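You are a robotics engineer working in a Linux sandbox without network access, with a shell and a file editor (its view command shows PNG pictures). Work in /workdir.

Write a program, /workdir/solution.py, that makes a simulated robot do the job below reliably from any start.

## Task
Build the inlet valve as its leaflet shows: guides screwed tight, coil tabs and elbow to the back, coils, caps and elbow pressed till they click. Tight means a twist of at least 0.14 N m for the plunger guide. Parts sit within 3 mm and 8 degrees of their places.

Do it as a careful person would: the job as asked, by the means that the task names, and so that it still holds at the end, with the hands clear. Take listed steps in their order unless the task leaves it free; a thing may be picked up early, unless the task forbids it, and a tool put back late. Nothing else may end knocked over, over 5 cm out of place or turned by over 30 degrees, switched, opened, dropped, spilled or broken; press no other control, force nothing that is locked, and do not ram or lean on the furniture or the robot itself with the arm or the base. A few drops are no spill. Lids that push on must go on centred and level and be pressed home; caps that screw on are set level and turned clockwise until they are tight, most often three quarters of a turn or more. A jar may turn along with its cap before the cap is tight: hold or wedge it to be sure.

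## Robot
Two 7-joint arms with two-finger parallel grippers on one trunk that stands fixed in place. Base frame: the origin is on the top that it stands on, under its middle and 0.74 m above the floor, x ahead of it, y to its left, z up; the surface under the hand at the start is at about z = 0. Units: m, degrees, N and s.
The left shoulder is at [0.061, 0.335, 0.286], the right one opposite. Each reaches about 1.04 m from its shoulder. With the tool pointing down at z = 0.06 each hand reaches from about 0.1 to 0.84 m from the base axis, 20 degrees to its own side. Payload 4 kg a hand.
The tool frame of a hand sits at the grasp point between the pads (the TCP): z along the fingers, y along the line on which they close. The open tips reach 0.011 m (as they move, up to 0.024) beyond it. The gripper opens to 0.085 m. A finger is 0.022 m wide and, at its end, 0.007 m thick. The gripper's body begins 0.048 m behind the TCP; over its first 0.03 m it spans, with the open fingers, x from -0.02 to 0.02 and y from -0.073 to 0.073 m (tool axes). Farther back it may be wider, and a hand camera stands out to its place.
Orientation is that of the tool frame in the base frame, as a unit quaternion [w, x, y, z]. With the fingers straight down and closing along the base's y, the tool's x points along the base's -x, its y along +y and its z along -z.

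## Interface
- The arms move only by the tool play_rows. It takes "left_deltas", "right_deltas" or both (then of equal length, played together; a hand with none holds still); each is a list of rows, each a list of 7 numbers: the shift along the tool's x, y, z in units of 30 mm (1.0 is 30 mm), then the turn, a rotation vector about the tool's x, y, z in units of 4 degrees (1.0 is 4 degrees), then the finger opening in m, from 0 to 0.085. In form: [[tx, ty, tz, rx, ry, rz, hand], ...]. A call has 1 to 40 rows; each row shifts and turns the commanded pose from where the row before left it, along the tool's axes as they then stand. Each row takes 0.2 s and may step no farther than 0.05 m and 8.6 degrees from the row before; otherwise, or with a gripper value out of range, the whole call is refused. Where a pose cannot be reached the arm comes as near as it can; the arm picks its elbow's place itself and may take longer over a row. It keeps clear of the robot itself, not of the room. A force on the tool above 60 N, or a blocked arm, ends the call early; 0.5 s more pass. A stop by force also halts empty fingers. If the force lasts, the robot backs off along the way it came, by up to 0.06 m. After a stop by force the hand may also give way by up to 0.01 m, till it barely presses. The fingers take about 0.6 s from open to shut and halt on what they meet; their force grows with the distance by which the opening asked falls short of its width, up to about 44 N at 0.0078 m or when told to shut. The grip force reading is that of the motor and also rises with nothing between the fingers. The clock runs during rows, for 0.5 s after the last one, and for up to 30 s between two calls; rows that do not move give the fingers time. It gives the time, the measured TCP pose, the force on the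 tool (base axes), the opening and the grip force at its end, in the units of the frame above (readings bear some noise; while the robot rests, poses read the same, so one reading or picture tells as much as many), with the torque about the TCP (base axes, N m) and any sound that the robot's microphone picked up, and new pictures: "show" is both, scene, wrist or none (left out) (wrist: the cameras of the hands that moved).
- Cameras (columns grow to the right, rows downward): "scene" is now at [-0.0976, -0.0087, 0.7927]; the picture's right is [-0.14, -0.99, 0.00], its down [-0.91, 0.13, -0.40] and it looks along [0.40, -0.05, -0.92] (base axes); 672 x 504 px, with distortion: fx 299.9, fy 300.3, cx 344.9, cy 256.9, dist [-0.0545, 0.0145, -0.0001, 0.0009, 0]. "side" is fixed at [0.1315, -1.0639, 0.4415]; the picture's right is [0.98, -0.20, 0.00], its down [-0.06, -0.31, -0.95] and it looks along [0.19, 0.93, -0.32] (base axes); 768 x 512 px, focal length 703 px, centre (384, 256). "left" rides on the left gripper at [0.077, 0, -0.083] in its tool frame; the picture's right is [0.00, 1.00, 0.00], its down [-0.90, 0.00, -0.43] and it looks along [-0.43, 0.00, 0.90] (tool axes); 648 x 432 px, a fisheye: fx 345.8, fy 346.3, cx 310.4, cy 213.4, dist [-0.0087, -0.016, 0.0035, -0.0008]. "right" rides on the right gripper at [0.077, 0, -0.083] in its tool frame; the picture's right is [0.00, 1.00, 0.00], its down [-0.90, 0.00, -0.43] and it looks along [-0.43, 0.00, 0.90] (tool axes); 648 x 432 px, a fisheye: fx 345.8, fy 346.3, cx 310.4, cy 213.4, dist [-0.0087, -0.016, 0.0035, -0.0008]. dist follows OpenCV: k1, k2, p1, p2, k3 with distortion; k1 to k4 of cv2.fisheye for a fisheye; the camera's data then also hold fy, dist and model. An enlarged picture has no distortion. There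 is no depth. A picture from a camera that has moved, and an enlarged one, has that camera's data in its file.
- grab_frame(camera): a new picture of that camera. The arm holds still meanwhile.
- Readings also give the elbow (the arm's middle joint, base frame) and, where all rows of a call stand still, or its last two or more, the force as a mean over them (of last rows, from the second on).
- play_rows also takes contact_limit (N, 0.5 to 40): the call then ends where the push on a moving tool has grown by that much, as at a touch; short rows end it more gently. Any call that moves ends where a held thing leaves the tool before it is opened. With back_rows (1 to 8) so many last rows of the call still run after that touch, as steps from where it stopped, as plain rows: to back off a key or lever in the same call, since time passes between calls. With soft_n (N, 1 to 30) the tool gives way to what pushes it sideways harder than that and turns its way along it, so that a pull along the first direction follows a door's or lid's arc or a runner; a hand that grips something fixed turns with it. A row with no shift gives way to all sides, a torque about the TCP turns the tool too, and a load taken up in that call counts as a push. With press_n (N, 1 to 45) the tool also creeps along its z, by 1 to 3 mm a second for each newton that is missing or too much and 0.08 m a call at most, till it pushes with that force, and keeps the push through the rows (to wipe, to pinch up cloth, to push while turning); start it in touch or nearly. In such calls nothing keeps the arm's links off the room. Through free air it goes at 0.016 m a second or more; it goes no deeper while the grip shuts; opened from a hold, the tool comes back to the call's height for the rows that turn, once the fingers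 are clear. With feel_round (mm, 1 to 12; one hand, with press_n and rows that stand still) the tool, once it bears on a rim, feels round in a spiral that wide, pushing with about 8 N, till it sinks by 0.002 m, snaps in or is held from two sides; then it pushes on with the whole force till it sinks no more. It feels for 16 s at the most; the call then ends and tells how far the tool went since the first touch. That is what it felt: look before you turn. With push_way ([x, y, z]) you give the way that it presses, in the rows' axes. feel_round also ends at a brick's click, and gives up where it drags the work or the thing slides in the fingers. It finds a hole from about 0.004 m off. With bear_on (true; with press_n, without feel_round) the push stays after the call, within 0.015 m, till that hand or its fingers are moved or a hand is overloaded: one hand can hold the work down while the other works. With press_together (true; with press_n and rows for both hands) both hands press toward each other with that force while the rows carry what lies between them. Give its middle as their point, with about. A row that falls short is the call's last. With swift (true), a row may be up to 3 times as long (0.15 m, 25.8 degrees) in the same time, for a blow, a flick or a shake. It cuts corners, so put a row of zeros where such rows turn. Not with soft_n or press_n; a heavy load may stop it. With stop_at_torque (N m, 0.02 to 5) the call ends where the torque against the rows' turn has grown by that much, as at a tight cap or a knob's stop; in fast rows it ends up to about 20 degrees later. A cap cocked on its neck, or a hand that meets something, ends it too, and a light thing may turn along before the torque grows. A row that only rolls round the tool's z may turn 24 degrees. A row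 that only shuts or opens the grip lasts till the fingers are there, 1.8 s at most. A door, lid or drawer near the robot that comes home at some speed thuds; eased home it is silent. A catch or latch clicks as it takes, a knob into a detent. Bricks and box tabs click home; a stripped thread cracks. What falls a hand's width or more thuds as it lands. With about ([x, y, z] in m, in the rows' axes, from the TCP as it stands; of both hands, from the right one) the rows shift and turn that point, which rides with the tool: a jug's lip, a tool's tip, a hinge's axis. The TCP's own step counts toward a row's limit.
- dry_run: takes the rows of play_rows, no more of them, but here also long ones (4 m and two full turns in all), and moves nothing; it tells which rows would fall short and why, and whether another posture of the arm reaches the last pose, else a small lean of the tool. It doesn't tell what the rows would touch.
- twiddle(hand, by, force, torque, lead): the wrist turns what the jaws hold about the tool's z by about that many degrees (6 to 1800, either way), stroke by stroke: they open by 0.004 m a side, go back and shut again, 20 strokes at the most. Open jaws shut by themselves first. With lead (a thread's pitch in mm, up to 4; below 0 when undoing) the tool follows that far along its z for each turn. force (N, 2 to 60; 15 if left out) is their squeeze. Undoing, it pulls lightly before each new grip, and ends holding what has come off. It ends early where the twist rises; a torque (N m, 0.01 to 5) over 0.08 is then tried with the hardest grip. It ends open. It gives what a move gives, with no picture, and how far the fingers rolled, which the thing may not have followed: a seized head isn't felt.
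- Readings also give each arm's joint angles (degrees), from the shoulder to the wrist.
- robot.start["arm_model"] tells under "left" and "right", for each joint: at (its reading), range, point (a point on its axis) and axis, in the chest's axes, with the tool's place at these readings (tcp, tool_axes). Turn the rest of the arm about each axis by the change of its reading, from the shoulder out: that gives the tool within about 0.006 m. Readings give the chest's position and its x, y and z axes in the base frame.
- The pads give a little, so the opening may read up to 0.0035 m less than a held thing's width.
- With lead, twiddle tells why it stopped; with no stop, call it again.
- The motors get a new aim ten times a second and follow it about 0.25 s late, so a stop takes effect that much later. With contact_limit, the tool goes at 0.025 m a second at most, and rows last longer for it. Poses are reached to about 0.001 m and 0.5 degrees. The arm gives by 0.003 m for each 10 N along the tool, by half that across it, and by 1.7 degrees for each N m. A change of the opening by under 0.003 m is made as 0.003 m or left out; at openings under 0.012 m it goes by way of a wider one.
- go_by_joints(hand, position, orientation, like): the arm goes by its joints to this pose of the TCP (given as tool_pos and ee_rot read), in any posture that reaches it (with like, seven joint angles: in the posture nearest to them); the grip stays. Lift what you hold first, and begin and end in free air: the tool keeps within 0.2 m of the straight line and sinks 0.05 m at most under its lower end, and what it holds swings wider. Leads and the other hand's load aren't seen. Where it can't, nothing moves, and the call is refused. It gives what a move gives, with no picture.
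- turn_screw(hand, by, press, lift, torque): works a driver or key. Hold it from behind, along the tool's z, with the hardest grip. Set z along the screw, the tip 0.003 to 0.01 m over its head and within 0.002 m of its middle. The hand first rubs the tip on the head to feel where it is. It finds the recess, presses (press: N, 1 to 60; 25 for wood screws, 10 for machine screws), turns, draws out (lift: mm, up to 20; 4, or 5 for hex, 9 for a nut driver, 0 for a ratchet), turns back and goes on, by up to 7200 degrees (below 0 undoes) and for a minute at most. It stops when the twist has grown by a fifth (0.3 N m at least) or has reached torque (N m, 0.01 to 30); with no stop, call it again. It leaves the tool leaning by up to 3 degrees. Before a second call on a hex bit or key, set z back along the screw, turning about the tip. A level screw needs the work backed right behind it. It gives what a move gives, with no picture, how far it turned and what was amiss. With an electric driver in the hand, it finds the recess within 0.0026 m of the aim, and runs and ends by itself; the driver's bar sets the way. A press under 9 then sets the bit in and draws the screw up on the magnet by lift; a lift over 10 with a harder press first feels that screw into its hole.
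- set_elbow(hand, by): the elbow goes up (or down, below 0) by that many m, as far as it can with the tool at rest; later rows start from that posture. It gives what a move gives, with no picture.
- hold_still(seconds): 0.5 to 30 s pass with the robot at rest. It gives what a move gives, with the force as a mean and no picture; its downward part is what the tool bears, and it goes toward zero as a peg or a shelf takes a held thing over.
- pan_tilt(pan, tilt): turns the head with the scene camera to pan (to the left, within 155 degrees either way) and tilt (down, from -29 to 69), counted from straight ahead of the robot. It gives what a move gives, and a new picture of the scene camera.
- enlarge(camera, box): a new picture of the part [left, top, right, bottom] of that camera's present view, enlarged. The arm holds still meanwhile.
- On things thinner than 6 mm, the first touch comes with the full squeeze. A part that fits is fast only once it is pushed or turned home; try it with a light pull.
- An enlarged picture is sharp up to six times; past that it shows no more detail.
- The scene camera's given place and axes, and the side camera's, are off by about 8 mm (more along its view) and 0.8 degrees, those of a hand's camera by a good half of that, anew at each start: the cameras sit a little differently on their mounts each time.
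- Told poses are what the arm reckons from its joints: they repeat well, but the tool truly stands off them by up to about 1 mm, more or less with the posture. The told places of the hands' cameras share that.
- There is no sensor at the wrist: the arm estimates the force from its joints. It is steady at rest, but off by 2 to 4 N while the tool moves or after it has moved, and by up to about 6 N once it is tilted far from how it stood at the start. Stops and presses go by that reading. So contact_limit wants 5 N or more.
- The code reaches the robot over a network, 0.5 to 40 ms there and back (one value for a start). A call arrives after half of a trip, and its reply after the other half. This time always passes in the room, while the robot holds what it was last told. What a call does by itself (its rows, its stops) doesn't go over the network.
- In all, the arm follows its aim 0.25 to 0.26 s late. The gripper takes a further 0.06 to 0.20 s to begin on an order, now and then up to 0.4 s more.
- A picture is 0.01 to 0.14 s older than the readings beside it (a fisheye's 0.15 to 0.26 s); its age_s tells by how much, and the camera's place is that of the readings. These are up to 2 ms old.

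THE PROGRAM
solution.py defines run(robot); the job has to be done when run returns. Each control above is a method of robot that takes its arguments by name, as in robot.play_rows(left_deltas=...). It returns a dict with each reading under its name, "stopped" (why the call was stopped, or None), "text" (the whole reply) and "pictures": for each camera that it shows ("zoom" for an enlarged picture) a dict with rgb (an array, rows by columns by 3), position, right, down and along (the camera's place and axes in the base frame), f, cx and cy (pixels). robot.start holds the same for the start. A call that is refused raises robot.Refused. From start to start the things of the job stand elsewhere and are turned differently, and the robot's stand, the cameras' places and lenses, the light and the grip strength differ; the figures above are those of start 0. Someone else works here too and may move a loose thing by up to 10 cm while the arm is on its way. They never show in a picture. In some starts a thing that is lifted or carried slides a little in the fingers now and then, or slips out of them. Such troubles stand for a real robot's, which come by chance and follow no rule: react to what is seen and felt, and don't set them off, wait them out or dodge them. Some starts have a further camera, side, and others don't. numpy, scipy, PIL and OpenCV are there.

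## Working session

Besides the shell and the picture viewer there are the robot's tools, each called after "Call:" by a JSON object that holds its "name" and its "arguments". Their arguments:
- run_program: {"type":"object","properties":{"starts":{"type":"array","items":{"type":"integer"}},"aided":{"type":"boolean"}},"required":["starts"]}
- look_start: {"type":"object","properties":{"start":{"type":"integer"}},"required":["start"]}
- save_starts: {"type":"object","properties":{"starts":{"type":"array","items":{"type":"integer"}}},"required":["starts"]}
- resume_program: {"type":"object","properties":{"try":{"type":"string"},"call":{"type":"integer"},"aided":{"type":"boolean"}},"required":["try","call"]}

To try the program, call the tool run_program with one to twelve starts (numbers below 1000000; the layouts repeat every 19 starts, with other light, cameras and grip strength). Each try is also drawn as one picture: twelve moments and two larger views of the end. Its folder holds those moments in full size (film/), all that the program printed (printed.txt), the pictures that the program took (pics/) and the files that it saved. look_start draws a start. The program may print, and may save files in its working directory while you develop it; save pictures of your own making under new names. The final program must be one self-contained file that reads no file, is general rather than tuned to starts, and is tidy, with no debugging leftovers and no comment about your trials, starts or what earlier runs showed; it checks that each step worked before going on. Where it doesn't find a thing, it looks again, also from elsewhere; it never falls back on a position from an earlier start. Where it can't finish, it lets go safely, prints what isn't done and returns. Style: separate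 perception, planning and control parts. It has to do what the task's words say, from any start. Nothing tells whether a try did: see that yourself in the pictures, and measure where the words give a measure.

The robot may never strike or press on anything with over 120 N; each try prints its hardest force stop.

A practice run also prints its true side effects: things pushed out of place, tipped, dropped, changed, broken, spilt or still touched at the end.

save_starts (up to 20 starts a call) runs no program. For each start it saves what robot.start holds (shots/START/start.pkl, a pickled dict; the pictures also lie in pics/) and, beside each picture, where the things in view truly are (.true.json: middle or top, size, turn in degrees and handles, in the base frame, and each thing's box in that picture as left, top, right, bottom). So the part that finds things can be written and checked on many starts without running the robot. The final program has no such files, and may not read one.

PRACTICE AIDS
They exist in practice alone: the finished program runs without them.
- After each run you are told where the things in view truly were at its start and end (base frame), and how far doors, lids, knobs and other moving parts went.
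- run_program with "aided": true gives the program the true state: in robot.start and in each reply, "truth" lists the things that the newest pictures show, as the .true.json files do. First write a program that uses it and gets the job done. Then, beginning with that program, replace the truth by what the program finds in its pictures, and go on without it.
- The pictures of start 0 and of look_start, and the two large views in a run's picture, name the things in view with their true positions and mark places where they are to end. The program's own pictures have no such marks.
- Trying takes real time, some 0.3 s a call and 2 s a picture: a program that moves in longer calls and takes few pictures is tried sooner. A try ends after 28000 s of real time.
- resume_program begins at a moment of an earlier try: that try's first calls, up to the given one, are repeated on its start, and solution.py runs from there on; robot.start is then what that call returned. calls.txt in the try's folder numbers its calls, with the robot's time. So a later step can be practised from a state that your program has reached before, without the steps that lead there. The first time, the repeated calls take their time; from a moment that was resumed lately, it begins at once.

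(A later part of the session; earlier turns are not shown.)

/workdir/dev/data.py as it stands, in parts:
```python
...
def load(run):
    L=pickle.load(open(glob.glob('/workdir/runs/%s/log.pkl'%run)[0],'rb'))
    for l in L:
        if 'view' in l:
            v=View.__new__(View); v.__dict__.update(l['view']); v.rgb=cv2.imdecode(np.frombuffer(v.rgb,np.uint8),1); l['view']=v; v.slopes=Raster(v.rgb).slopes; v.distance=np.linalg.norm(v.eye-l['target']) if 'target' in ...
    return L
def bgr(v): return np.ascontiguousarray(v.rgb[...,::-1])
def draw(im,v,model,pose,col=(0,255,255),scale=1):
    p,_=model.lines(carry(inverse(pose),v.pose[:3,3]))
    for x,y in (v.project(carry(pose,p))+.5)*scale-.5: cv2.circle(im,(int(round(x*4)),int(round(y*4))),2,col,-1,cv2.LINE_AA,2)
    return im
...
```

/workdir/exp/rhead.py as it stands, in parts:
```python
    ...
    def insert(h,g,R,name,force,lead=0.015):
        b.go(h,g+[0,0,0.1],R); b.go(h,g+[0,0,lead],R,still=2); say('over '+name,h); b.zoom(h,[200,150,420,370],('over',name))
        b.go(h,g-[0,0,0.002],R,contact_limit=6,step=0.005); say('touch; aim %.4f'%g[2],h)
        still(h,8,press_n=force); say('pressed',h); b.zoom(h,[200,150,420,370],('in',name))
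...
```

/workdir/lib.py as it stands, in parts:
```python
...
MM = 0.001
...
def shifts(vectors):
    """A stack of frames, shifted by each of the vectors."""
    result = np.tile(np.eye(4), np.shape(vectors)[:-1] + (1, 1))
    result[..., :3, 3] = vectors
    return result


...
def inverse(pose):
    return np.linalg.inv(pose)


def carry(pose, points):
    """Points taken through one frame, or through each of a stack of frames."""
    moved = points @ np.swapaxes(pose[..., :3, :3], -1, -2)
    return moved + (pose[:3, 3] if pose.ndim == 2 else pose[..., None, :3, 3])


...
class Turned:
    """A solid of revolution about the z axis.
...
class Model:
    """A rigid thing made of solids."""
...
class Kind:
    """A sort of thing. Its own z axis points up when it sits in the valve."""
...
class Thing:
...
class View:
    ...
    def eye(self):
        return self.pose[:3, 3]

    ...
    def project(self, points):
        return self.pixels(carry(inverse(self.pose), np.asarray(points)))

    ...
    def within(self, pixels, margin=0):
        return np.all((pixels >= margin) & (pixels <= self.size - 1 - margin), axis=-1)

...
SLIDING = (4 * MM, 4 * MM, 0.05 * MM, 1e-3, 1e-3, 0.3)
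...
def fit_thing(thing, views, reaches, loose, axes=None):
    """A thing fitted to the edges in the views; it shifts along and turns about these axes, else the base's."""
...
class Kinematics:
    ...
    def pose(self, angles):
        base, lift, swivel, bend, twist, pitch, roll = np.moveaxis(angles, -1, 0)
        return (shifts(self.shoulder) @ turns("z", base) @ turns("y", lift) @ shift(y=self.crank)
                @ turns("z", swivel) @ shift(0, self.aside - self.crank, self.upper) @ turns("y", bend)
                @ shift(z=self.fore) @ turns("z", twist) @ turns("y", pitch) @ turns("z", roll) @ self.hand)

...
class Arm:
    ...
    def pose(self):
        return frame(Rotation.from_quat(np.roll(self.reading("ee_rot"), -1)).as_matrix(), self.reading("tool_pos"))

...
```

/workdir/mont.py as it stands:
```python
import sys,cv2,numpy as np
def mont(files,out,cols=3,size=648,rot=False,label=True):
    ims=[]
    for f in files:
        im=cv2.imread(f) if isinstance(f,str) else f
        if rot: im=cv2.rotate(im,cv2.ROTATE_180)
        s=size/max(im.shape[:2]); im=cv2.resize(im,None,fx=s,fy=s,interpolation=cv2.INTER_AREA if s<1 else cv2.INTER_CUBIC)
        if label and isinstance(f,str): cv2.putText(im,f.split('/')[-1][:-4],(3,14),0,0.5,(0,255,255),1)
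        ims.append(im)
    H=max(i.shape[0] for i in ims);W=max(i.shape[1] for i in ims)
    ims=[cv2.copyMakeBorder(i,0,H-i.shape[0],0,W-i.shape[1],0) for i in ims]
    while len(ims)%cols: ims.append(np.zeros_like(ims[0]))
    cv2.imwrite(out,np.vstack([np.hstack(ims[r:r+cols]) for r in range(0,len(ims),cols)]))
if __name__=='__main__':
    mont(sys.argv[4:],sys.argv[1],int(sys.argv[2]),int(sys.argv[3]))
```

```bash
cd /workdir && cat src/i_handling.py src/j_job.py; cat dev/t_state.py; cat dev/x_foot.py; cat dev/rec.py
```

```text
# ======================================================================================
# Control, part 3: handling the parts
# ======================================================================================

class Fitter:
    """Takes parts, puts them down, sets them in and fastens them. Each method checks its own work."""

    def __init__(self, scout):
        self.scout = scout
        self.last_place = None  # where a part was last handled

    @property
    def bench(self):
        return self.scout.bench

    def take(self, plan, original):
        arm, thing = self.scout.use(plan.arm), plan.thing
        self.last_place = thing.middle
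        tool = thing.pose @ plan.grip
        top = carry(thing.pose, np.vstack(thing.kind.model.lattices))[:, 2].max()
        height = max(top + 8 * MM - hand_cloud(plan.opening).lowest(tool), 25 * MM)
        arm.grip(plan.opening)
        arm.travel(self.bench, raised(tool, height), tool)
        view = arm.picture(self.bench, thing.middle, thing.radius + 20 * MM)
        view = view.behind(*self.bench.blinds(thing.middle, thing.radius))
        seen = fit_thing(thing, [view], (3, 2, 1), SLIDING)
        if seen.support < max(0.22, 0.5 * thing.support) or np.linalg.norm(seen.middle - thing.middle) > 4 * MM:
            raise Setback(f"the {thing.kind.name} is not where it was")
        tool = seen.pose @ plan.grip
        arm.settle(raised(tool, height))
        if arm.lower(tool) > 2.5 * MM:
            raise Setback(f"the hand met something on its way down to the {thing.kind.name}")
        short = move_between(arm.pose, tool)[:3] * (1, 0, 1)
        width = arm.grip(plan.width - (5.5 * MM if thing.kind.delicate else 9 * MM))
        self.bench.loose.remove(original)
        if not -4.5 * MM < width - plan.width < 1.5 * MM:
            arm.let_go(plan.opening)
            raise Setback(f"the fingers did not shut well on the {thing.kind.name}")
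        arm.load, arm.held_width = Thing(thing.kind, shifts(short) @ inverse(plan.grip)), plan.width
        if arm.rise(height)["stopped"]:
            raise Setback(f"the {thing.kind.name} did not come up")

    def track_load(self, arm, view):
        load = follow_load(arm.load, view)
        if load is None:
            raise Setback(f"the {arm.load.kind.name} cannot be made out in the fingers")
        arm.load = load

    def hover(self, plan, goal_for, height, sight):
        """Brings the load over its goal, as pictures show both; returns the tool pose for the goal.

        goal_for() is the load's goal by the latest knowledge, and sight(view) adds to that.
        """
        arm = plan.arm
        tool = goal_for() @ inverse(arm.load.pose)
        for _ in range(4):
            arm.travel(self.bench, raised(tool, height), tool)
            middle = carry(arm.pose, arm.load.middle)
            view = arm.picture(self.bench, middle - height / 2 * UP, 45 * MM + height / 3)
            self.track_load(arm, view)
            sight(view.behind((arm.load.kind.model, arm.pose @ arm.load.pose)))
            tool = goal_for() @ inverse(arm.load.pose)
            slid = np.linalg.norm(carry(plan.grip, arm.load.middle) - arm.load.kind.model.bounds[0])
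            gap = hand_cloud(plan.width).clearance(tool[None], self.bench.obstacles(arm.side))[0]
            if slid > 13 * MM or gap < -1.5 * MM:
                raise Setback(f"the {arm.load.kind.name} has slid too far in the fingers")
            if arm.is_at(raised(tool, height), 3 * MM, 3):
                arm.settle(raised(tool, height))
                return tool
        raise Setback(f"the {arm.load.kind.name} does not keep still in the fingers")

    def put_down(self, plan):
        arm, kind = plan.arm, plan.thing.kind
        resting = Thing(kind, plan.goal)

        def check_spot(view):
            for thing in glimpse(view, self.bench):
                if thing.sure and np.linalg.norm(thing.middle - resting.middle) < thing.radius + resting.radius + 0.01:
                    self.scout.note([thing])
                    raise Setback(f"something lies where the {kind.name} was to go")

        tool = self.hover(plan, lambda: plan.goal, 25 * MM, check_spot)
        self.last_place = resting.middle
        if arm.lower(raised(tool, -0.5 * MM)) > 9 * MM:
            self.bench.shunned.append(resting.middle)
            raise Setback(f"the {kind.name} met something on its way down")
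        arm.let_go(plan.release)
        arm.rise(2 * resting.radius)
        self.bench.loose.append(resting)

    def set_in(self, plan, step):
        arm, spun = plan.arm, inverse(self.bench.valve.pose) @ plan.goal
        self.last_place = plan.goal[:3, 3]
        self.scout.forget_sounds()
        for _ in range(3):
            tool = self.hover(plan, lambda: self.bench.valve.pose @ spun, step.clear + 8 * MM,
                              self.scout.track_valve)
            arm.lower(raised(tool, -1 * MM), step.entry + 4 * MM)
            if arm.pose[2, 3] - tool[2, 3] > step.proud:
                arm.press(9, 4, feel_round=3)
            if (self.scout.heard_click() or self.sits_in(arm, step)
                    or not arm.draw_out(tool[2, 3] + step.clear + 8 * MM - arm.pose[2, 3])):
                arm.let_go(plan.release)
                arm.rise(step.kind.height + 5 * MM)
                return
        raise Setback(f"the {step} does not go in")

    def sits_in(self, arm, step):
        """Whether the part, still in the fingers, is far enough in its place to be let go."""
        view = arm.picture(self.bench, carry(arm.pose, arm.load.middle), 50 * MM)
        self.scout.track_valve(view.behind((step.kind.model, arm.pose @ arm.load.pose)))
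        self.track_load(arm, view.behind(self.bench.valve.body))
        return Misfit.glimpsed(step, self.bench.valve, arm.pose @ arm.load.pose, view.eye).engaged(step)

    def reach_over(self, step, height, opening, swing=0, headings=range(0, 360, 5)):
        """Brings upright fingers over a fitted part; returns the arm and its pose with the tips at that height."""
        valve = dataclasses.replace(self.bench.valve, kind=valve_with(self.scout.others(step)))
        arm, chosen = plan_upright(self.scout.arms, dataclasses.replace(self.bench, valve=valve), step, height, opening,
                                   self.scout.dice, headings, swing)
        above = step.kind.height + step.proud + 13 * MM - height
        self.scout.use(arm).grip(opening)
        arm.travel(self.bench, raised(upright_pose(valve, step, height, opening, chosen), above))
        self.scout.track_valve(arm.picture(self.bench, carry(valve.pose, step.home[:3, 3]), 60 * MM))
        tool = upright_pose(self.bench.valve, step, height, opening, chosen)
        arm.settle(raised(tool, above))
        return arm, tool

    def straddle(self, step, *where, **how):
        """Brings upright fingers down on both sides of a fitted part."""
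        arm, tool = self.reach_over(step, *where, **how)
        if arm.lower(tool) > 3 * MM:
            raise Setback(f"the fingers met the {step} on their way down")
        return arm, tool

    def turn_true(self, step, misfit):
        """Takes the part by its sides where it sits, and turns it to face the back."""
        width = step.kind.side_width
        arm, _ = self.straddle(step, step.kind.height + misfit.height - 15 * MM, width + 12 * MM,
                               swing=misfit.turned, headings=(misfit.turned, misfit.turned + 180))
        arm.grip(width - 5 * MM)
        arm.play(arm.moves([arm.pose @ turn("z", misfit.turned)], swing=3) + [np.zeros(6)])
        arm.grip(width + 12 * MM)
        arm.rise(35 * MM)

    def press(self, step, forces):
        """Presses on the part's top with the finger tips, ever harder, until it clicks."""
        arm, tool = self.reach_over(step, step.kind.height, step.kind.press_opening)
        highest = step.proud + (4 * MM if step.fastening else 8 * MM)
        if arm.lower(raised(tool, -1 * MM), highest) > highest:
            raise Setback(f"the fingers met the {step} too high up")
        for force in forces:
            arm.press(min(force, 45))
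            if force > 45:
                arm.follow([raised(arm.pose, (45 - force) * ARM_GIVE)], MM)
            if self.scout.heard_click():
                break
        arm.rise(30 * MM)

    def screw_home(self, step):
        """Spins the guide down by its stem."""
        stem = step.kind.holds[0].width
        arm, tool = self.straddle(step, 34 * MM, stem + 9 * MM, swing=200)
        arm.grip(stem - 3 * MM)
        arm.play(np.tile([0, 0, 0, 0, 0, np.radians(7.5)], (12, 1)), press_n=6, stop_at_torque=0.3)
        for _ in range(5):
            reply = arm.call("twiddle", hand=arm.side, by=1260, force=20, torque=0.15, lead=THREAD_PITCH / MM)
            arm.opening = float(arm.reading("width"))
            if reply["stopped"] and abs(reply["fingers rolled"]) < 200 or arm.pose[2, 3] < tool[2, 3] - 8 * MM:
                break
        arm.grip(stem + 12 * MM)
        arm.rise(40 * MM)

    def tighten(self, step):
        """Turns the guide by its nut until the twist, read as the fingers let go, is well over what is asked.

        The pads slip over the nut's ribs, so the strokes end at different places on them.
        """
        nut = step.kind.holds[1].width
        arm, tool = self.straddle(step, 7.5 * MM, nut + 8 * MM, swing=20)
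        proofs = 0
        for start, stroke in ((0, 20), (0, 14), (7, 10), (0, 8), (3, 8), (11, 8), (0, 6), (5, 8)) * 2:
            arm.settle(tool @ turn("z", start))
            arm.grip(nut - 5.5 * MM)
            arm.play(np.tile([0, 0, 0, 0, 0, np.radians(2)], (stroke // 2, 1)))
            held = arm.reading("wrist_torque")[2]
            arm.grip(nut + 8 * MM)
            proofs += held - arm.reading("wrist_torque")[2] > 1.7 * TIGHT
            if proofs == 3:
                break
        arm.rise(60 * MM)
        if proofs < 3:
            raise Setback(f"the {step} is not tight")

    def clear_hands(self):
        """After a setback: lifts the hands, and lays what they hold on the board."""
        for arm in self.scout.arms:
            if arm.load:
                self.last_place = carry(arm.pose, arm.load.middle)
                if arm.draw_out(arm.retreat) and arm.reading("grasp_force") > 8:
                    self.lay_aside(arm)
                arm.let_go(arm.held_width + 16 * MM)
            elif arm.opening > 5 * MM and arm.reading("grasp_force") > 1.5:
                arm.grip(arm.opening + 14 * MM)     # something is wedged between the fingers
            if not arm.parked:
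                arm.rise(arm.retreat)

    def lay_aside(self, arm):
        spots, costs = free_spots(self.bench, Thing(arm.load.kind, arm.pose @ arm.load.pose))
        poses = (shifts(spots + 0.09 * UP)[:, None] @ turns("z", range(0, 360, 30)) @ TOOL_DOWN).reshape(-1, 4, 4)
        costs = np.repeat(costs, 12) + arm.kinematics.strain(poses) + self.scout.dice(len(poses))
        costs[arm.cloud.clearance(raised(poses, -40 * MM), self.bench.obstacles(arm.side)[1:]) < 5 * MM] += 10
        arm.travel(self.bench, poses[costs.argmin()])
        arm.lower(raised(arm.pose, BOARD_TOP + 2 * MM - hand_cloud(arm.gap).lowest(arm.pose)), 45 * MM)
        self.last_place = arm.pose[:3, 3]


# ======================================================================================
# The job: the leaflet's steps in their order, each checked before the next
# ======================================================================================

class Job:
    ATTEMPTS = 8

    def __init__(self, robot):
        self.scout = Scout(robot)
        self.fitter = Fitter(self.scout)
        self.begun, self.done = set(), set()

    def persist(self, action, *arguments):
        """Repeats an action after each setback, with the hands cleared in between."""
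        for attempt in range(self.ATTEMPTS):
            self.scout.dice.unrest = min(0.6 * attempt, 2.0)
            try:
                if attempt and self.scout.bench:
                    self.fitter.clear_hands()
                return action(attempt, *arguments)
            except Setback as setback:
                print(f"Setback: {setback}.")
        raise Setback("too many setbacks")

    def run(self):
        self.persist(lambda attempt: self.scout.get_bearings())
        for step in LEAFLET + [step for step in LEAFLET if not covered(step, LEAFLET)]:
            self.persist(self.do, step)
            for doubted in self.scout.doubted:
                self.persist(self.do, doubted)

    def do(self, attempt, step):
        """Does what a step still needs."""
        scout, fitter = self.scout, self.fitter
        misfit = scout.review(step) if step in self.begun else None
        if step in self.done:
            if misfit and misfit.at_home:
                return
            if not attempt:
                raise Setback(f"the {step} seems to have left its home")
            self.done.remove(step)
            scout.forget_sounds()
        if step not in scout.fitted:
            self.bring(step, attempt)
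            scout.set_fitted([*scout.fitted, step])
        elif not step.fastening and not misfit.at_home:
            fitter.press(step, (8, 15))
        if not step.kind.round:
            self.align(step)
        if step.fastening == "click":
            fitter.press(step, (18, 30, 45, 55))
            if not scout.heard_click() and attempt < 2:
                raise Setback(f"the {step} did not click")
        elif step.fastening == "screw":
            fitter.screw_home(step)
            fitter.tighten(step)
        misfit = scout.review(step)
        if not misfit or not misfit.at_home:
            raise Setback(f"the {step} is not at home")
        self.done.add(step)

    def align(self, step):
        for _ in range(4):
            misfit = self.scout.review(step)
            if misfit is None:
                raise Setback(f"the {step} is not in its place")
            if abs(misfit.turned) < 3:
                return
            self.fitter.turn_true(step, misfit)
        raise Setback(f"the {step} does not come to face the back")

    def bring(self, step, attempt):
        """Finds a part, moves it until it is handy, and sets it in."""
        scout, fitter = self.scout, self.fitter
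        for moves in range(6):
            thing = self.find(step, attempt)
            plan = plan_next(scout.arms, scout.bench, thing, step, scout.dice, 2 + moves)
            if plan is None and attempt:
                thing, plan = self.plan_room(thing)
            if plan is None:
                raise Setback(f"there is no way to take the {thing.kind.name}")
            fitter.take(plan, thing)
            if plan.final:
                self.begun.add(step)
                return fitter.set_in(plan, step)
            fitter.put_down(plan)
            scout.dice.unrest += 0.3 * moves
        raise Setback(f"the {step.kind.name} cannot be made handy")

    def plan_room(self, crowded):
        """A neighbour of a thing that cannot be taken, and the plan that moves it aside."""
        scout = self.scout
        for gap, thing in scout.bench.neighbours(crowded):
            step = next(step for step in LEAFLET if step.kind is thing.kind)
            plan = gap < 30 * MM and plan_next(scout.arms, scout.bench, thing, step, scout.dice, 2, due=False)
            if plan:
                return thing, plan
        return crowded, None

    def find(self, step, attempt):
        """A part for the step, freshly seen from close by."""
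        scout, kind = self.scout, step.kind
        near = self.fitter.last_place
        for count in range(4):
            known = [thing for thing in scout.bench.loose if thing.kind is kind]
            if known:
                thing = known[-1 - attempt % len(known)]
                near = thing.middle
                found = [other for other in scout.inspect(thing) if other.kind is kind]
                if found:
                    return min(found, key=lambda other: np.linalg.norm(other.middle - near))
            scout.search(kind, near, count)
        raise Setback(f"no {kind.name} is to be seen")

    def withdraw(self, attempt):
        self.fitter.clear_hands()
        self.scout.use(None)

    def finish(self):
        with contextlib.suppress(Setback):
            if self.scout.bench:
                self.persist(self.withdraw)
        missing = [str(step) for step in LEAFLET if step not in self.done]
        print("Not done: " + ", ".join(missing) if missing else "The valve is built.")


def run(robot):
    job = Job(robot)
    try:
        job.run()
    except Setback as setback:
        print(f"Giving up: {setback}.")
    finally:
        job.finish()
import sys; sys.path.insert(0,'dev')
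from data import *
import lib
class R: pass
def restore(run,st):
    rb=R(); rb.start=pickle.load(open('shots/0/start.pkl','rb')); rd=dict(st['readings'])
    arms=[Arm(rb,s,rd) for s in OUTWARD]
    for a,(o,h,l) in zip(arms,st['arms']): a.opening,a.held_width,a.load=o,h,l and Thing(KINDS[l[0]],l[1])
    bench=Bench(st['board'],Thing(valve_with(tuple(LEAFLET[k] for k in st['fitted'])),st['valve']),[Thing(KINDS[k],p) for k,p in st['loose']])
    return arms,bench
if __name__=='__main__':
  for run in sys.argv[1:]:
    for st in pickle.load(open('runs/%s/states.pkl'%run,'rb')):
        if 'no way to its' not in st['m']: continue
        arms,bench=restore(run,st); side,goal=st['goal']; arm=arms[side=='right']; K=arm.kinematics
        print(run,st['n'],side,arm.angles.round(),arm.pose[:3,3],'goal',goal[:3,3],K.postures(goal).round(),K.awkwardness(K.postures(goal)))
        kc=lib.keeps_clear
        def kc2(cloud,poses,obs,room=.012):
            r=kc(cloud,poses,obs,room)
            if not r: print('     blocked',[(g[[0,-1]].round(4),g.min().round(4),g.argmin(),len(g)) for g in (cloud.clearance(poses,[o]) for o in obs)])
            return r
        lib.keeps_clear=kc2
        for floor in (.135,.22):
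            print('  floor',floor,K.postures(raised(goal,max(0,floor-arm.cloud.lowest(goal)))).round())
            w=next(routes(arm,bench,[goal],floor,True,.003),None); print('  ->',w and np.round(w))
        lib.keeps_clear=kc
import sys; sys.path.insert(0,'dev')
from data import *
L=load('041_start318'); ims=[]
for i in (160,161,162,163,164,165):
    v=L[i]['view']; im=bgr(v)
    for s in FEET.solids[:1]: draw(im,v,Model([s],2*MM),np.eye(4),(0,255,255))
    for x in range(0,101,20):
        for y in range(-80,81,20):
            p=v.project(np.array([[x*MM,y*MM,0]]))[0]; cv2.circle(im,tuple(int(a) for a in p),3,(0,0,255) if x and y else (0,255,0),-1)
    cv2.putText(im,'%d eye %s'%(i,(v.eye*1000).round()),(4,24),0,.7,(0,255,0),2); ims.append(im)
mont(ims,'pics/a.png',3,600)


# ---- development only ----
import pickle, time, traceback, resource
np.set_printoptions(precision=2, suppress=True, linewidth=200)
ELB = []
KINDS = LOOSE_KINDS[:6] + [h[0] for h in HOLDERS[:2]] + LOOSE_KINDS[6:]
LOG, TXT, NOW = [], open('log.txt', 'w'), dict(t=0.0, n=0, truth=None)
def say(*a): print('%6.1f %4.0f' % (NOW['t'], time.process_time()), *a, file=TXT, flush=True)
def mm(x): return np.round(np.array(x) * 1000, 1)
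def mv(a, b): return (move_between(a, b) * [1e3, 1e3, 1e3, 57.3, 57.3, 57.3]).round(1)
def tell(t): return 'None' if t is None else '%s@%s tilt %.0f hd %.0f sup %.2f sh %.2f' % (t.kind.name, mm(t.middle), t.tilt, heading(t.pose), t.support, t.share)
def wrap(owner, name, after=None, before=None):
    old = owner[name] if isinstance(owner, dict) else getattr(owner, name)
    def new(*a, **k):
        if before: before(*a, **k)
        r = old(*a, **k)
        if after: after(r, *a, **k)
        return r
    owner.__setitem__(name, new) if isinstance(owner, dict) else setattr(owner, name, new)
def on_call(r, arm, control, **k):
    NOW['t'] = r.get('t', NOW['t']); NOW['n'] += 1; NOW['truth'] = r.get('truth', NOW['truth'])
    opts = {a: b for a, b in k.items() if a not in ('left_deltas', 'right_deltas', 'hand', 'push_way', 'box', 'camera', 'position', 'orientation', 'like')}
    if abs(arm.angles[2]) > 35 and abs(arm.angles[1]) > 15 and opts: say('  SWIVEL', arm.side, control, arm.angles.round(), mm(arm.reading('elbow')))
    if control == 'go_by_joints' and not r.get('stopped') and not r.get('heard'):
        e = arm.reading("joint angles") - k['like']
        if np.abs(e).max() > 10 and abs(k['like'][1]) > 8: say('  HOPERR', arm.side, e.round(), np.round(k['like']))
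        return
    if control == 'dry_run':
        NOW['n'] -= 0
        if r.get(arm.side + ' hand would fall short'): say('  dry', str(r.get(arm.side + ' hand would fall short')).split('(row')[-1][:28], 'J')
    elif control == 'set_elbow': pass
    elif opts or r.get('stopped') or r.get('heard') or control == 'go_by_joints':
        say('  #%d' % NOW['n'], arm.side[0], control, opts, mm(arm.pose[:3, 3]), 'F', arm.reading('ft_force'), 'Tz', arm.reading('wrist_torque')[2], 'w', mm(arm.reading('width')), 'g', arm.reading('grasp_force'), 'STOP ' + r['stopped'][:70] if r.get('stopped') else '', 'HEARD %s' % r['heard'] if r.get('heard') else '', 'rolled %s' % r['fingers rolled'] if 'fingers rolled' in r else '')
def on_picture(view, arm, bench, target, radius):
    v = dict(view.__dict__); v['rgb'] = cv2.imencode('.jpg', np.ascontiguousarray(view.rgb), [1, 95, cv2.IMWRITE_JPEG_SAMPLING_FACTOR, 0x111111])[1].tobytes(); v['blinds'] = []; del v['slopes']
    view.index = len(LOG)
    LOG.append(dict(side=arm.side, view=v, truth=arm.readings.get('truth'), gap=arm.gap, target=target, board=bench.board, valve=bench.valve and bench.valve.pose, t=NOW['t'], fitted=[LEAFLET.index(s) for s in NOW['job'].scout.fitted], load=arm.load and (KINDS.index(arm.load.kind), arm.load.pose), fits=[]))
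def mark(views, *things):
    for v in views: LOG[v.index]['fits'] += [(KINDS.index(t.kind), t.pose) for t in things if t]
    return 'v%s' % [v.index for v in views]
def true_near(t):
    T = [x for x in NOW['truth'] or [] if t.kind.name.split()[-1] in x['name'] and x['name'] != 'plunger guide' * (t.kind is PLUNGER)]
    x = min(T, key=lambda x: np.linalg.norm(t.middle - x['centre']), default=None)
    return '' if x is None else 'TRUE %s tilt %s yaw %s' % (mm(x['centre']), x['tilt'], x['yaw'])
G = globals()
wrap(Arm, 'call', on_call); wrap(Arm, 'picture', on_picture)
wrap(Arm, 'grip', lambda r, arm, o: say('  grip', mm(o), '->', mm(r), 'g', arm.reading('grasp_force'), 'F', arm.reading('ft_force'), 'Tz', arm.reading('wrist_torque')[2], 'dT %.2f' % (NOW['tz'] - arm.reading('wrist_torque')[2])), lambda arm, o: NOW.update(tz=arm.reading('wrist_torque')[2]))
wrap(Job, 'run', before=lambda job: NOW.update(job=job))
wrap(Job, 'do', before=lambda job, a, step: say('=== DO', step, 'attempt', a, 'call', NOW['n'], 'MB', resource.getrusage(0).ru_maxrss // 1000))
def on_setback(e, m):
    say('!!! SETBACK', m, 'call', NOW['n'])
    b = NOW['job'].scout.bench
    if b: STATES.append(dict(m=m, n=NOW['n'], board=b.board, valve=b.valve and b.valve.pose, fitted=[LEAFLET.index(s) for s in NOW['job'].scout.fitted], loose=[(KINDS.index(t.kind), t.pose) for t in b.loose], readings={k: v for k, v in NOW['job'].scout.arms[0].readings.items() if k != 'pictures'}, goal=NOW.get('goal'), arms=[(a.opening, a.held_width, a.load and (KINDS.index(a.load.kind), a.load.pose)) for a in NOW['job'].scout.arms]))
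STATES = []
wrap(Setback, '__init__', before=on_setback)
wrap(Arm, 'travel', before=lambda arm, b, g, *a: NOW.update(goal=(arm.side, g)))
wrap(G, 'calibrate', lambda r, views, v: say('calibrate', r and mv(np.eye(4), r[0]), r and tell(r[1])))
wrap(G, 'study', lambda r, views, b, e: say('study', mark(views, *best_of(r)), '; '.join(tell(t) for t in best_of(r))))
wrap(G, 'glimpse', lambda r, view, b: mark([view], *r))
wrap(Scout, 'take_stock', lambda r, s, v: say('stock', 'wanting', {k.name: s.wanting(k) for k in LOOSE_KINDS if s.wanting(k)}))
wrap(G, 'plan_next', lambda p, *a: say('plan', p and '%s final %s lean %.0f/%.0f open %s/%s cost %.1f goal %s grip %s' % (p.arm.side, p.final, lean(p.thing.pose @ p.grip), lean(p.goal @ p.grip), mm(p.opening), mm(p.release), p.cost, mm(p.goal[:3, 3]), mm(p.grip[:3, 3])), p and true_near(p.thing)))
def true_off(t, R):
    T = [x for x in NOW['truth'] or [] if t.kind.name.split()[-1] in x['name'] and x['name'] != 'plunger guide' * (t.kind is PLUNGER)]
    p = t.kind.model.skin(2 * MM)[0]; c = carry(t.pose, (p.min(0) + p.max(0)) / 2)
    x = min(T, key=lambda x: np.linalg.norm(c - x['centre']), default=None)
    return '' if x is None else 'true-it %s tilt %s/%.0f' % (mm((x['centre'] - c) @ R), x['tilt'], t.tilt)
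wrap(G, 'follow_valve', lambda r, v, view: say('  valve', mark([view]), r and mv(v.pose, r.pose)[[0, 1, 2, 5]], r and round(r.support, 2)))
wrap(G, 'follow_load', lambda r, l, view: say('  load', mark([view], r and Thing(r.kind, view.tool @ r.pose)), r and mm(r.middle - l.middle), r and round(apart(l.pose, r.pose)[1]), r and round(r.support, 2), true_off(Thing(l.kind, view.tool @ (r or l).pose), view.tool[:3, :3])))
wrap(Misfit, 'engaged', lambda r, m, s: say('  engaged', r, mm([m.across, m.height]), np.round([m.tilt, m.turned], 1)))
wrap(Scout, 'review', lambda m, *a: m and say('  misfit', mm([m.across, m.height]), np.round([m.tilt, m.turned], 1)))
wrap(G, 'seated_part', lambda r, s, v, o, views: say('  seated', mark(views, r), tell(r), true_near(r or Thing(s.kind, v.pose @ s.home))))
wrap(G, 'seems_gone', lambda r, s, *a: r and say('  DOUBT', s))
wrap(G, 'fit_thing', lambda r, t, views, reaches, loose, *a: reaches == (3, 2, 1) and loose is SLIDING and len(views) == 1 and say('  hoverfit', mark(views, r), mm(r.middle - t.middle), round(r.support, 2), 'was', round(t.support, 2)))
wrap(Arm, 'lower', lambda r, arm, goal, *a: say('  lower', mv(goal, arm.pose)))
real_run = run
def run(robot):
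    try: real_run(robot)
    except Exception: say(traceback.format_exc()); print("EXC")
    finally: say('END', [(t['name'][-9:], t['centre'], t['tilt'], t['yaw']) for t in NOW['truth'] or []]); pickle.dump(LOG, open('log.pkl', 'wb')); pickle.dump(STATES, open('states.pkl', 'wb')); pickle.dump(ELB, open('elb.pkl', 'wb'))
```

```bash
cd /workdir && cat dev/data.py dev/ed.py lg.sh; grep -n SETBACK runs/041_start318/log.txt; python3 dev/x_foot.py
```

```text
import sys,pickle,glob,time; sys.path.insert(0,'/workdir')
from lib import *
from mont import mont
np.set_printoptions(precision=4,suppress=True,linewidth=170)
def load(run):
    L=pickle.load(open(glob.glob('/workdir/runs/%s/log.pkl'%run)[0],'rb'))
    for l in L:
        if 'view' in l:
            v=View.__new__(View); v.__dict__.update(l['view']); v.rgb=cv2.imdecode(np.frombuffer(v.rgb,np.uint8),1); l['view']=v; v.slopes=Raster(v.rgb).slopes; v.distance=np.linalg.norm(v.eye-l['target']) if 'target' in l else .3; v.blinds=[(hand_shape(round(l.get('gap',.085)/MM))[0],v.tool)]
    return L
def bgr(v): return np.ascontiguousarray(v.rgb[...,::-1])
def draw(im,v,model,pose,col=(0,255,255),scale=1):
    p,_=model.lines(carry(inverse(pose),v.pose[:3,3]))
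    for x,y in (v.project(carry(pose,p))+.5)*scale-.5: cv2.circle(im,(int(round(x*4)),int(round(y*4))),2,col,-1,cv2.LINE_AA,2)
    return im
MOUNT=pickle.load(open('/workdir/dev/mount.pkl','rb'))
RUNS=sorted({k[0] for k in MOUNT})
def loadc(run):
    L=load(run)
    for l in L:
        if 'view' in l: l['view'].pose=l['view'].mounted(MOUNT[run,l['side']])
    return L
def rect(v,x0,x1,y0,y1,z,cell):
    g=np.stack(np.broadcast_arrays(np.arange(x1,x0,-cell)[:,None],np.arange(y1,y0,-cell),z),-1)
    return cv2.remap(bgr(v),v.project(g).astype(np.float32),None,cv2.INTER_LINEAR)
NAMES={'valve diaphragm':DIAPHRAGM,'steel plunger':PLUNGER,'filter screen':SCREEN,'plunger guide':GUIDE,'red coil':COILS['red'],'blue coil':COILS['blue'],'red dust cap':CAPS['red'],'blue dust cap':CAPS['blue'],'outlet elbow':ELBOW,'valve body':VALVE}
def true_pose(t):
    """pose from the truth, where it can be told (else None)"""
    k=NAMES[t['name']]; c=np.array(t['centre'])
    if k is VALVE: return shift(c[0],c[1],0.011)@turn('z',t['yaw']+90)
    if t['tilt']==0:
        R=turn('z',t['yaw']+90); off=np.array([0.007 if 'coil' in t['name'] else 0,0,k.height/2])
        p=shifts(c)@R@shifts(-off); p[2,3]=t['foot_top_z'][0]; return p
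    if k is GUIDE: return shifts(c)@turn('z',t['yaw'])@turn('y',t['tilt'])@shift(z=-k.height/2)
def box_centre(th):
    p=th.kind.model.skin(2*MM)[0]; return carry(th.pose,(p.min(0)+p.max(0))/2)
KINDS = LOOSE_KINDS[:6] + [h[0] for h in HOLDERS[:2]] + LOOSE_KINDS[6:]
def sub(p,a,b):
    import glob
    p=glob.glob('/workdir/src/%s*'%p)[0] if '/' not in p else '/workdir/'+p
    s=open(p).read(); assert s.count(a)==1,(p,s.count(a),a); open(p,'w').write(s.replace(a,b))
#!/bin/sh
# lg.sh run from to [width] : compact log (valve tracking lines only when they fail)
f=$(ls -d runs/$1)/log.txt
sed -n "$2,$3p" $f | grep -v HOPERR | grep -v "  valve v\[[0-9]*\] \[" | sed -e "s/^ *[0-9.]* *[0-9]* *//; s/play_rows //; s/{'contact_limit': 7}/low/; s/  */ /g; s/\[ /[/g; s/ \]/]/g; s/stopped in row [0-9]* ([a-z]* hand): //; s/'//g; s/the force on the tool changed.*//; s/ tilt 0 hd -*0//g; s/\([0-9]\)\. /\1 /g" | cut -c1-${4:-150}
196: 760.4   66 !!! SETBACK the guide did not come up call 404
204: 797.6   71 !!! SETBACK the guide is not where it was call 431
219:1178.2  119 !!! SETBACK no guide is to be seen call 665
223:1184.1  123 !!! SETBACK there is no way to take the guide call 670
227:1193.4  127 !!! SETBACK there is no way to take the guide call 675
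231:1202.8  131 !!! SETBACK there is no way to take the guide call 680
235:1211.0  134 !!! SETBACK there is no way to take the guide call 685
239:1222.1  138 !!! SETBACK there is no way to take the guide call 691
240:1222.1  138 !!! SETBACK too many setbacks call 691
```

View /workdir/start0/pics/000_side.png

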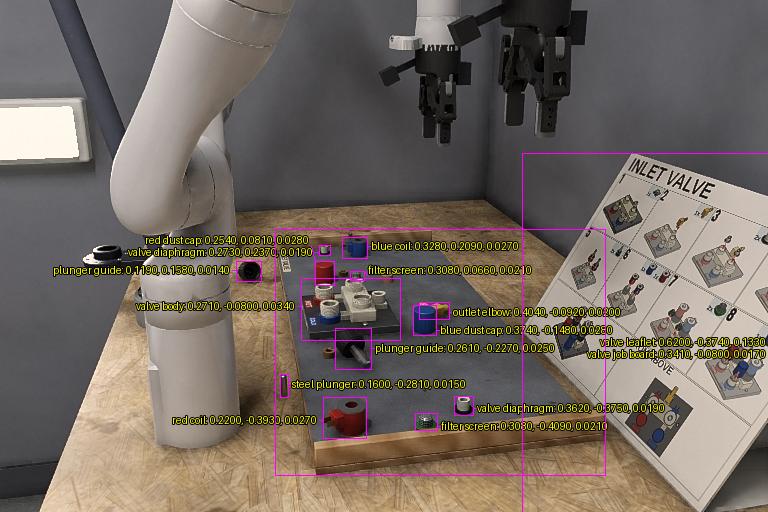

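```bash
cd /workdir && ./lg.sh 041_start318 183 240 220
```

```text
seated v[72, 73] guide@[287.2 -44.1 78.6] sup 0.52 sh 0.44 
misfit [0.3 0.4] [0.3 0.]
=== DO guide (blue seat) attempt 0 call 388 MB 289
study v[74, 75] guide@[160.2 -35.4 13.8] tilt 106 hd -120 sup 0.61 sh 0.32
plan right final False lean 43/65 open 51.4/51.4 cost 6.4 goal [222.5 160.7 11.] grip [-17.4 3.9 22.2] 
grip 51.4 -> 51.7 g 0.0 F [-0.2 1.5 0.1] Tz 0.0 dT -0.01
hoverfit v[76] [-0 -1.2 0.] 0.52 was 0.61
#402 r low [155.8 -35.4 32.2] F [0.1 0.2 -0.1] Tz 0.01 w 51.7 g 0.1 
lower [0.2 0 0 -0.4 0 -0.3]
grip 26.4 -> 35.3 g 46.1 F [0.8 0.2 -0.7] Tz -0.06 dT 0.07
#404 r {} [155.5 -35.9 75.7] F [1.5 -1.9 -1.2] Tz -0.25 w 24.7 g 0.0 STOP the held thing left the tool; the comma 
!!! SETBACK the guide did not come up call 404
grip 51.4 -> 51.7 g 0.0 F [0.8 0 -0.7] Tz -0.21 dT 0.00
=== DO guide (blue seat) attempt 1 call 415 MB 432
stock wanting {}
study v[79, 80] guide@[150.3 -5.3 14.] tilt 105 hd -150 sup 0.68 sh 0.28
plan right final False lean 45/60 open 51.4/51.4 cost 6.2 goal [442 19.8 11.] grip [-15.8 -0.2 23.2] 
grip 51.4 -> 51.7 g 0.1 F [-0.2 1.2 -0.6] Tz -0.01 dT -0.01
hoverfit v[81] [-0.8 0.3 -0.] 0.09 was 0.68
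!!! SETBACK the guide is not where it was call 431
=== DO guide (blue seat) attempt 2 call 432 MB 432
study v[82, 83] 
stock wanting {guide: 1}
study v[94, 95] 
stock wanting {guide: 1}
stock wanting {guide: 1}
study v[116, 117] 
stock wanting {guide: 1, diaphragm: -1}
stock wanting {guide: 1, diaphragm: -1}
study v[138, 139] diaphragm@[195.5 242.9 19.8] tilt 109 hd -180 sup 0.27 sh 0.04; diaphragm@[195.8 220.7 20.2] tilt 113 hd 180 sup 0.31 sh 0.03
stock wanting {guide: 1}
stock wanting {guide: 1}
study v[160, 161] guide@[79.1 -52.7 13.9] tilt 107 hd -150 sup 0.43 sh 0.17
stock wanting {diaphragm: -1}
!!! SETBACK no guide is to be seen call 665
=== DO guide (blue seat) attempt 3 call 666 MB 432
study v[162, 163] guide@[79 -52.6 14.1] tilt 107 hd -150 sup 0.59 sh 0.16
plan None None
!!! SETBACK there is no way to take the guide call 670
=== DO guide (blue seat) attempt 4 call 671 MB 457
study v[164, 165] guide@[78.9 -52.4 13.8] tilt 106 hd -150 sup 0.68 sh 0.13
plan None None
!!! SETBACK there is no way to take the guide call 675
=== DO guide (blue seat) attempt 5 call 676 MB 457
study v[166, 167] guide@[79.3 -53 13.8] tilt 106 hd -150 sup 0.53 sh 0.20
plan None None
!!! SETBACK there is no way to take the guide call 680
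=== DO guide (blue seat) attempt 6 call 681 MB 457
study v[168, 169] guide@[79.1 -52.5 14.] tilt 107 hd -150 sup 0.67 sh 0.09; plunger@[-87.4 -91.4 4.7] tilt 87 hd 78 sup 0.35 sh 0.14
plan None None
!!! SETBACK there is no way to take the guide call 685
=== DO guide (blue seat) attempt 7 call 686 MB 469
study v[170, 171] guide@[78.8 -53.4 14.] tilt 107 hd -150 sup 0.55 sh 0.17
plan None None
!!! SETBACK there is no way to take the guide call 691
!!! SETBACK too many setbacks call 691
```

View /workdir/pics/a.png

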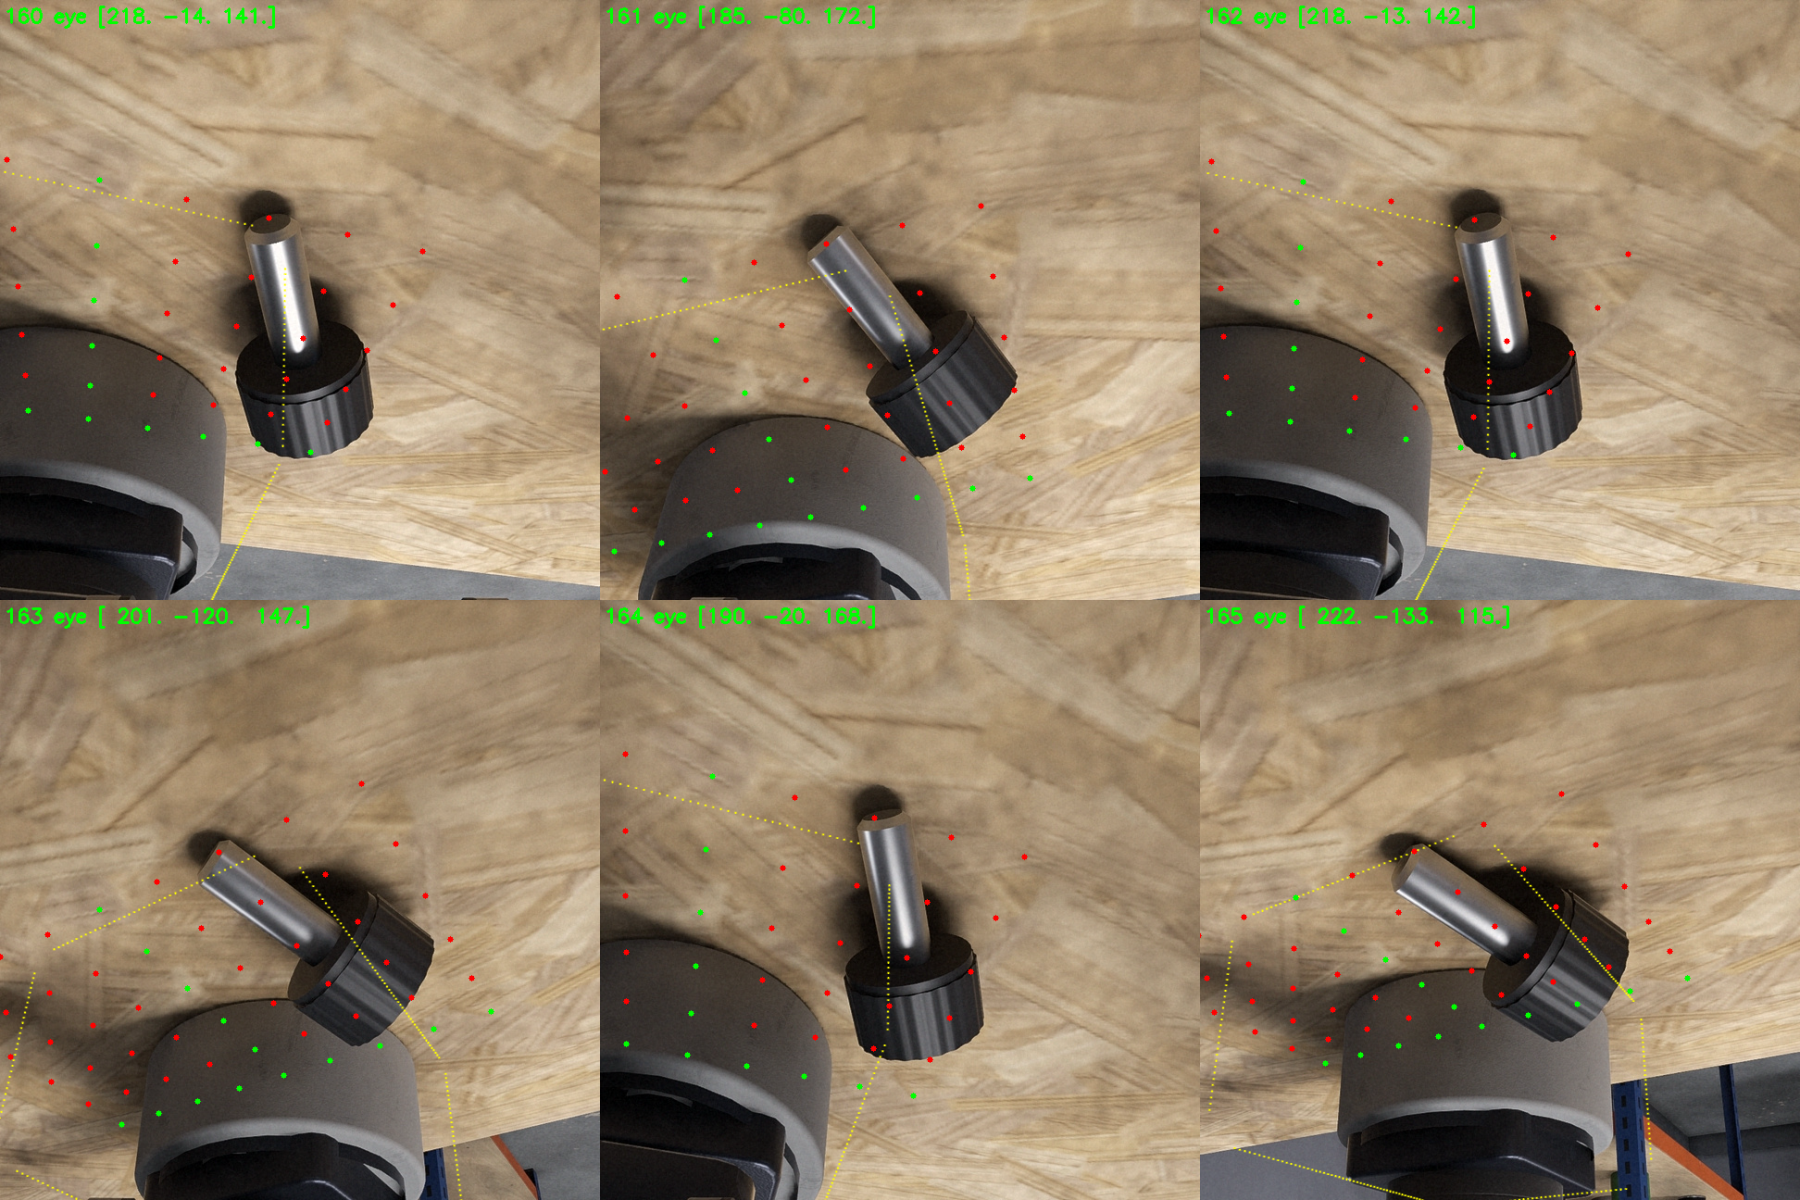

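```bash
cd /workdir && cat > dev/x_foot2.py <<'EOF'
import sys; sys.path.insert(0,'dev')
from data import *
L=load('041_start318'); ims=[]
idx=(160,161,162,163,164,165,166,168,169,170,171)
best=[]
for r in (40,42,44,46,48):
  for h in (36,40,44,48,52):
    k=Kind('f',Model([Turned((0,0),(r,0),(r,h),(0,h))],2*MM),'plain')
    t=fit_thing(Thing(k,np.eye(4)),[L[i]['view'] for i in idx],(5,3,2,1),SLIDING)
    best.append((t.support,r,h,t.pose[:3,3]*1000))
best.sort(key=lambda b:-b[0])
for b in best[:6]: print(b)
_,r,h,p=best[0]
for i in (160,161,163,165,168,169):
    v=L[i]['view']; im=bgr(v)
    draw(im,v,Model([Turned((0,0),(r,0),(r,h),(0,h))],2*MM),shifts(p*MM),(0,255,255))
    ims.append(im)
mont(ims,'pics/a.png',3,500)
# views which show the pole
out=[]
for i,l in enumerate(L):
    v=l['view']
    pts=np.array([[0,0,z] for z in (.06,.1,.15,.2)])
    inc=carry(inverse(v.pose),pts)
    n=(v.within(v.project(pts))&(inc[:,2]>0)).sum()
    if n>=2: out.append((i,n))
print(out)
EOF
python3 dev/x_foot2.py
```

```text
(np.float64(0.25289954748708215), 48, 44, array([-0.1578, -0.4089,  0.0262]))
(np.float64(0.2483833934331393), 48, 52, array([ 0.2303, -0.5675,  0.0038]))
(np.float64(0.2175261482575613), 46, 52, array([ 2.1983, -1.8791,  0.0109]))
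(np.float64(0.20896807828475944), 48, 40, array([ 0.0957, -0.5922,  0.0054]))
(np.float64(0.20691988751413506), 46, 44, array([ 1.6157, -1.7223,  0.0187]))
(np.float64(0.20207058705854178), 48, 48, array([0.44  , 0.3543, 0.0099]))
[(84, np.int64(2)), (85, np.int64(2)), (97, np.int64(3)), (104, np.int64(2)), (118, np.int64(2)), (119, np.int64(2)), (141, np.int64(2))]
```

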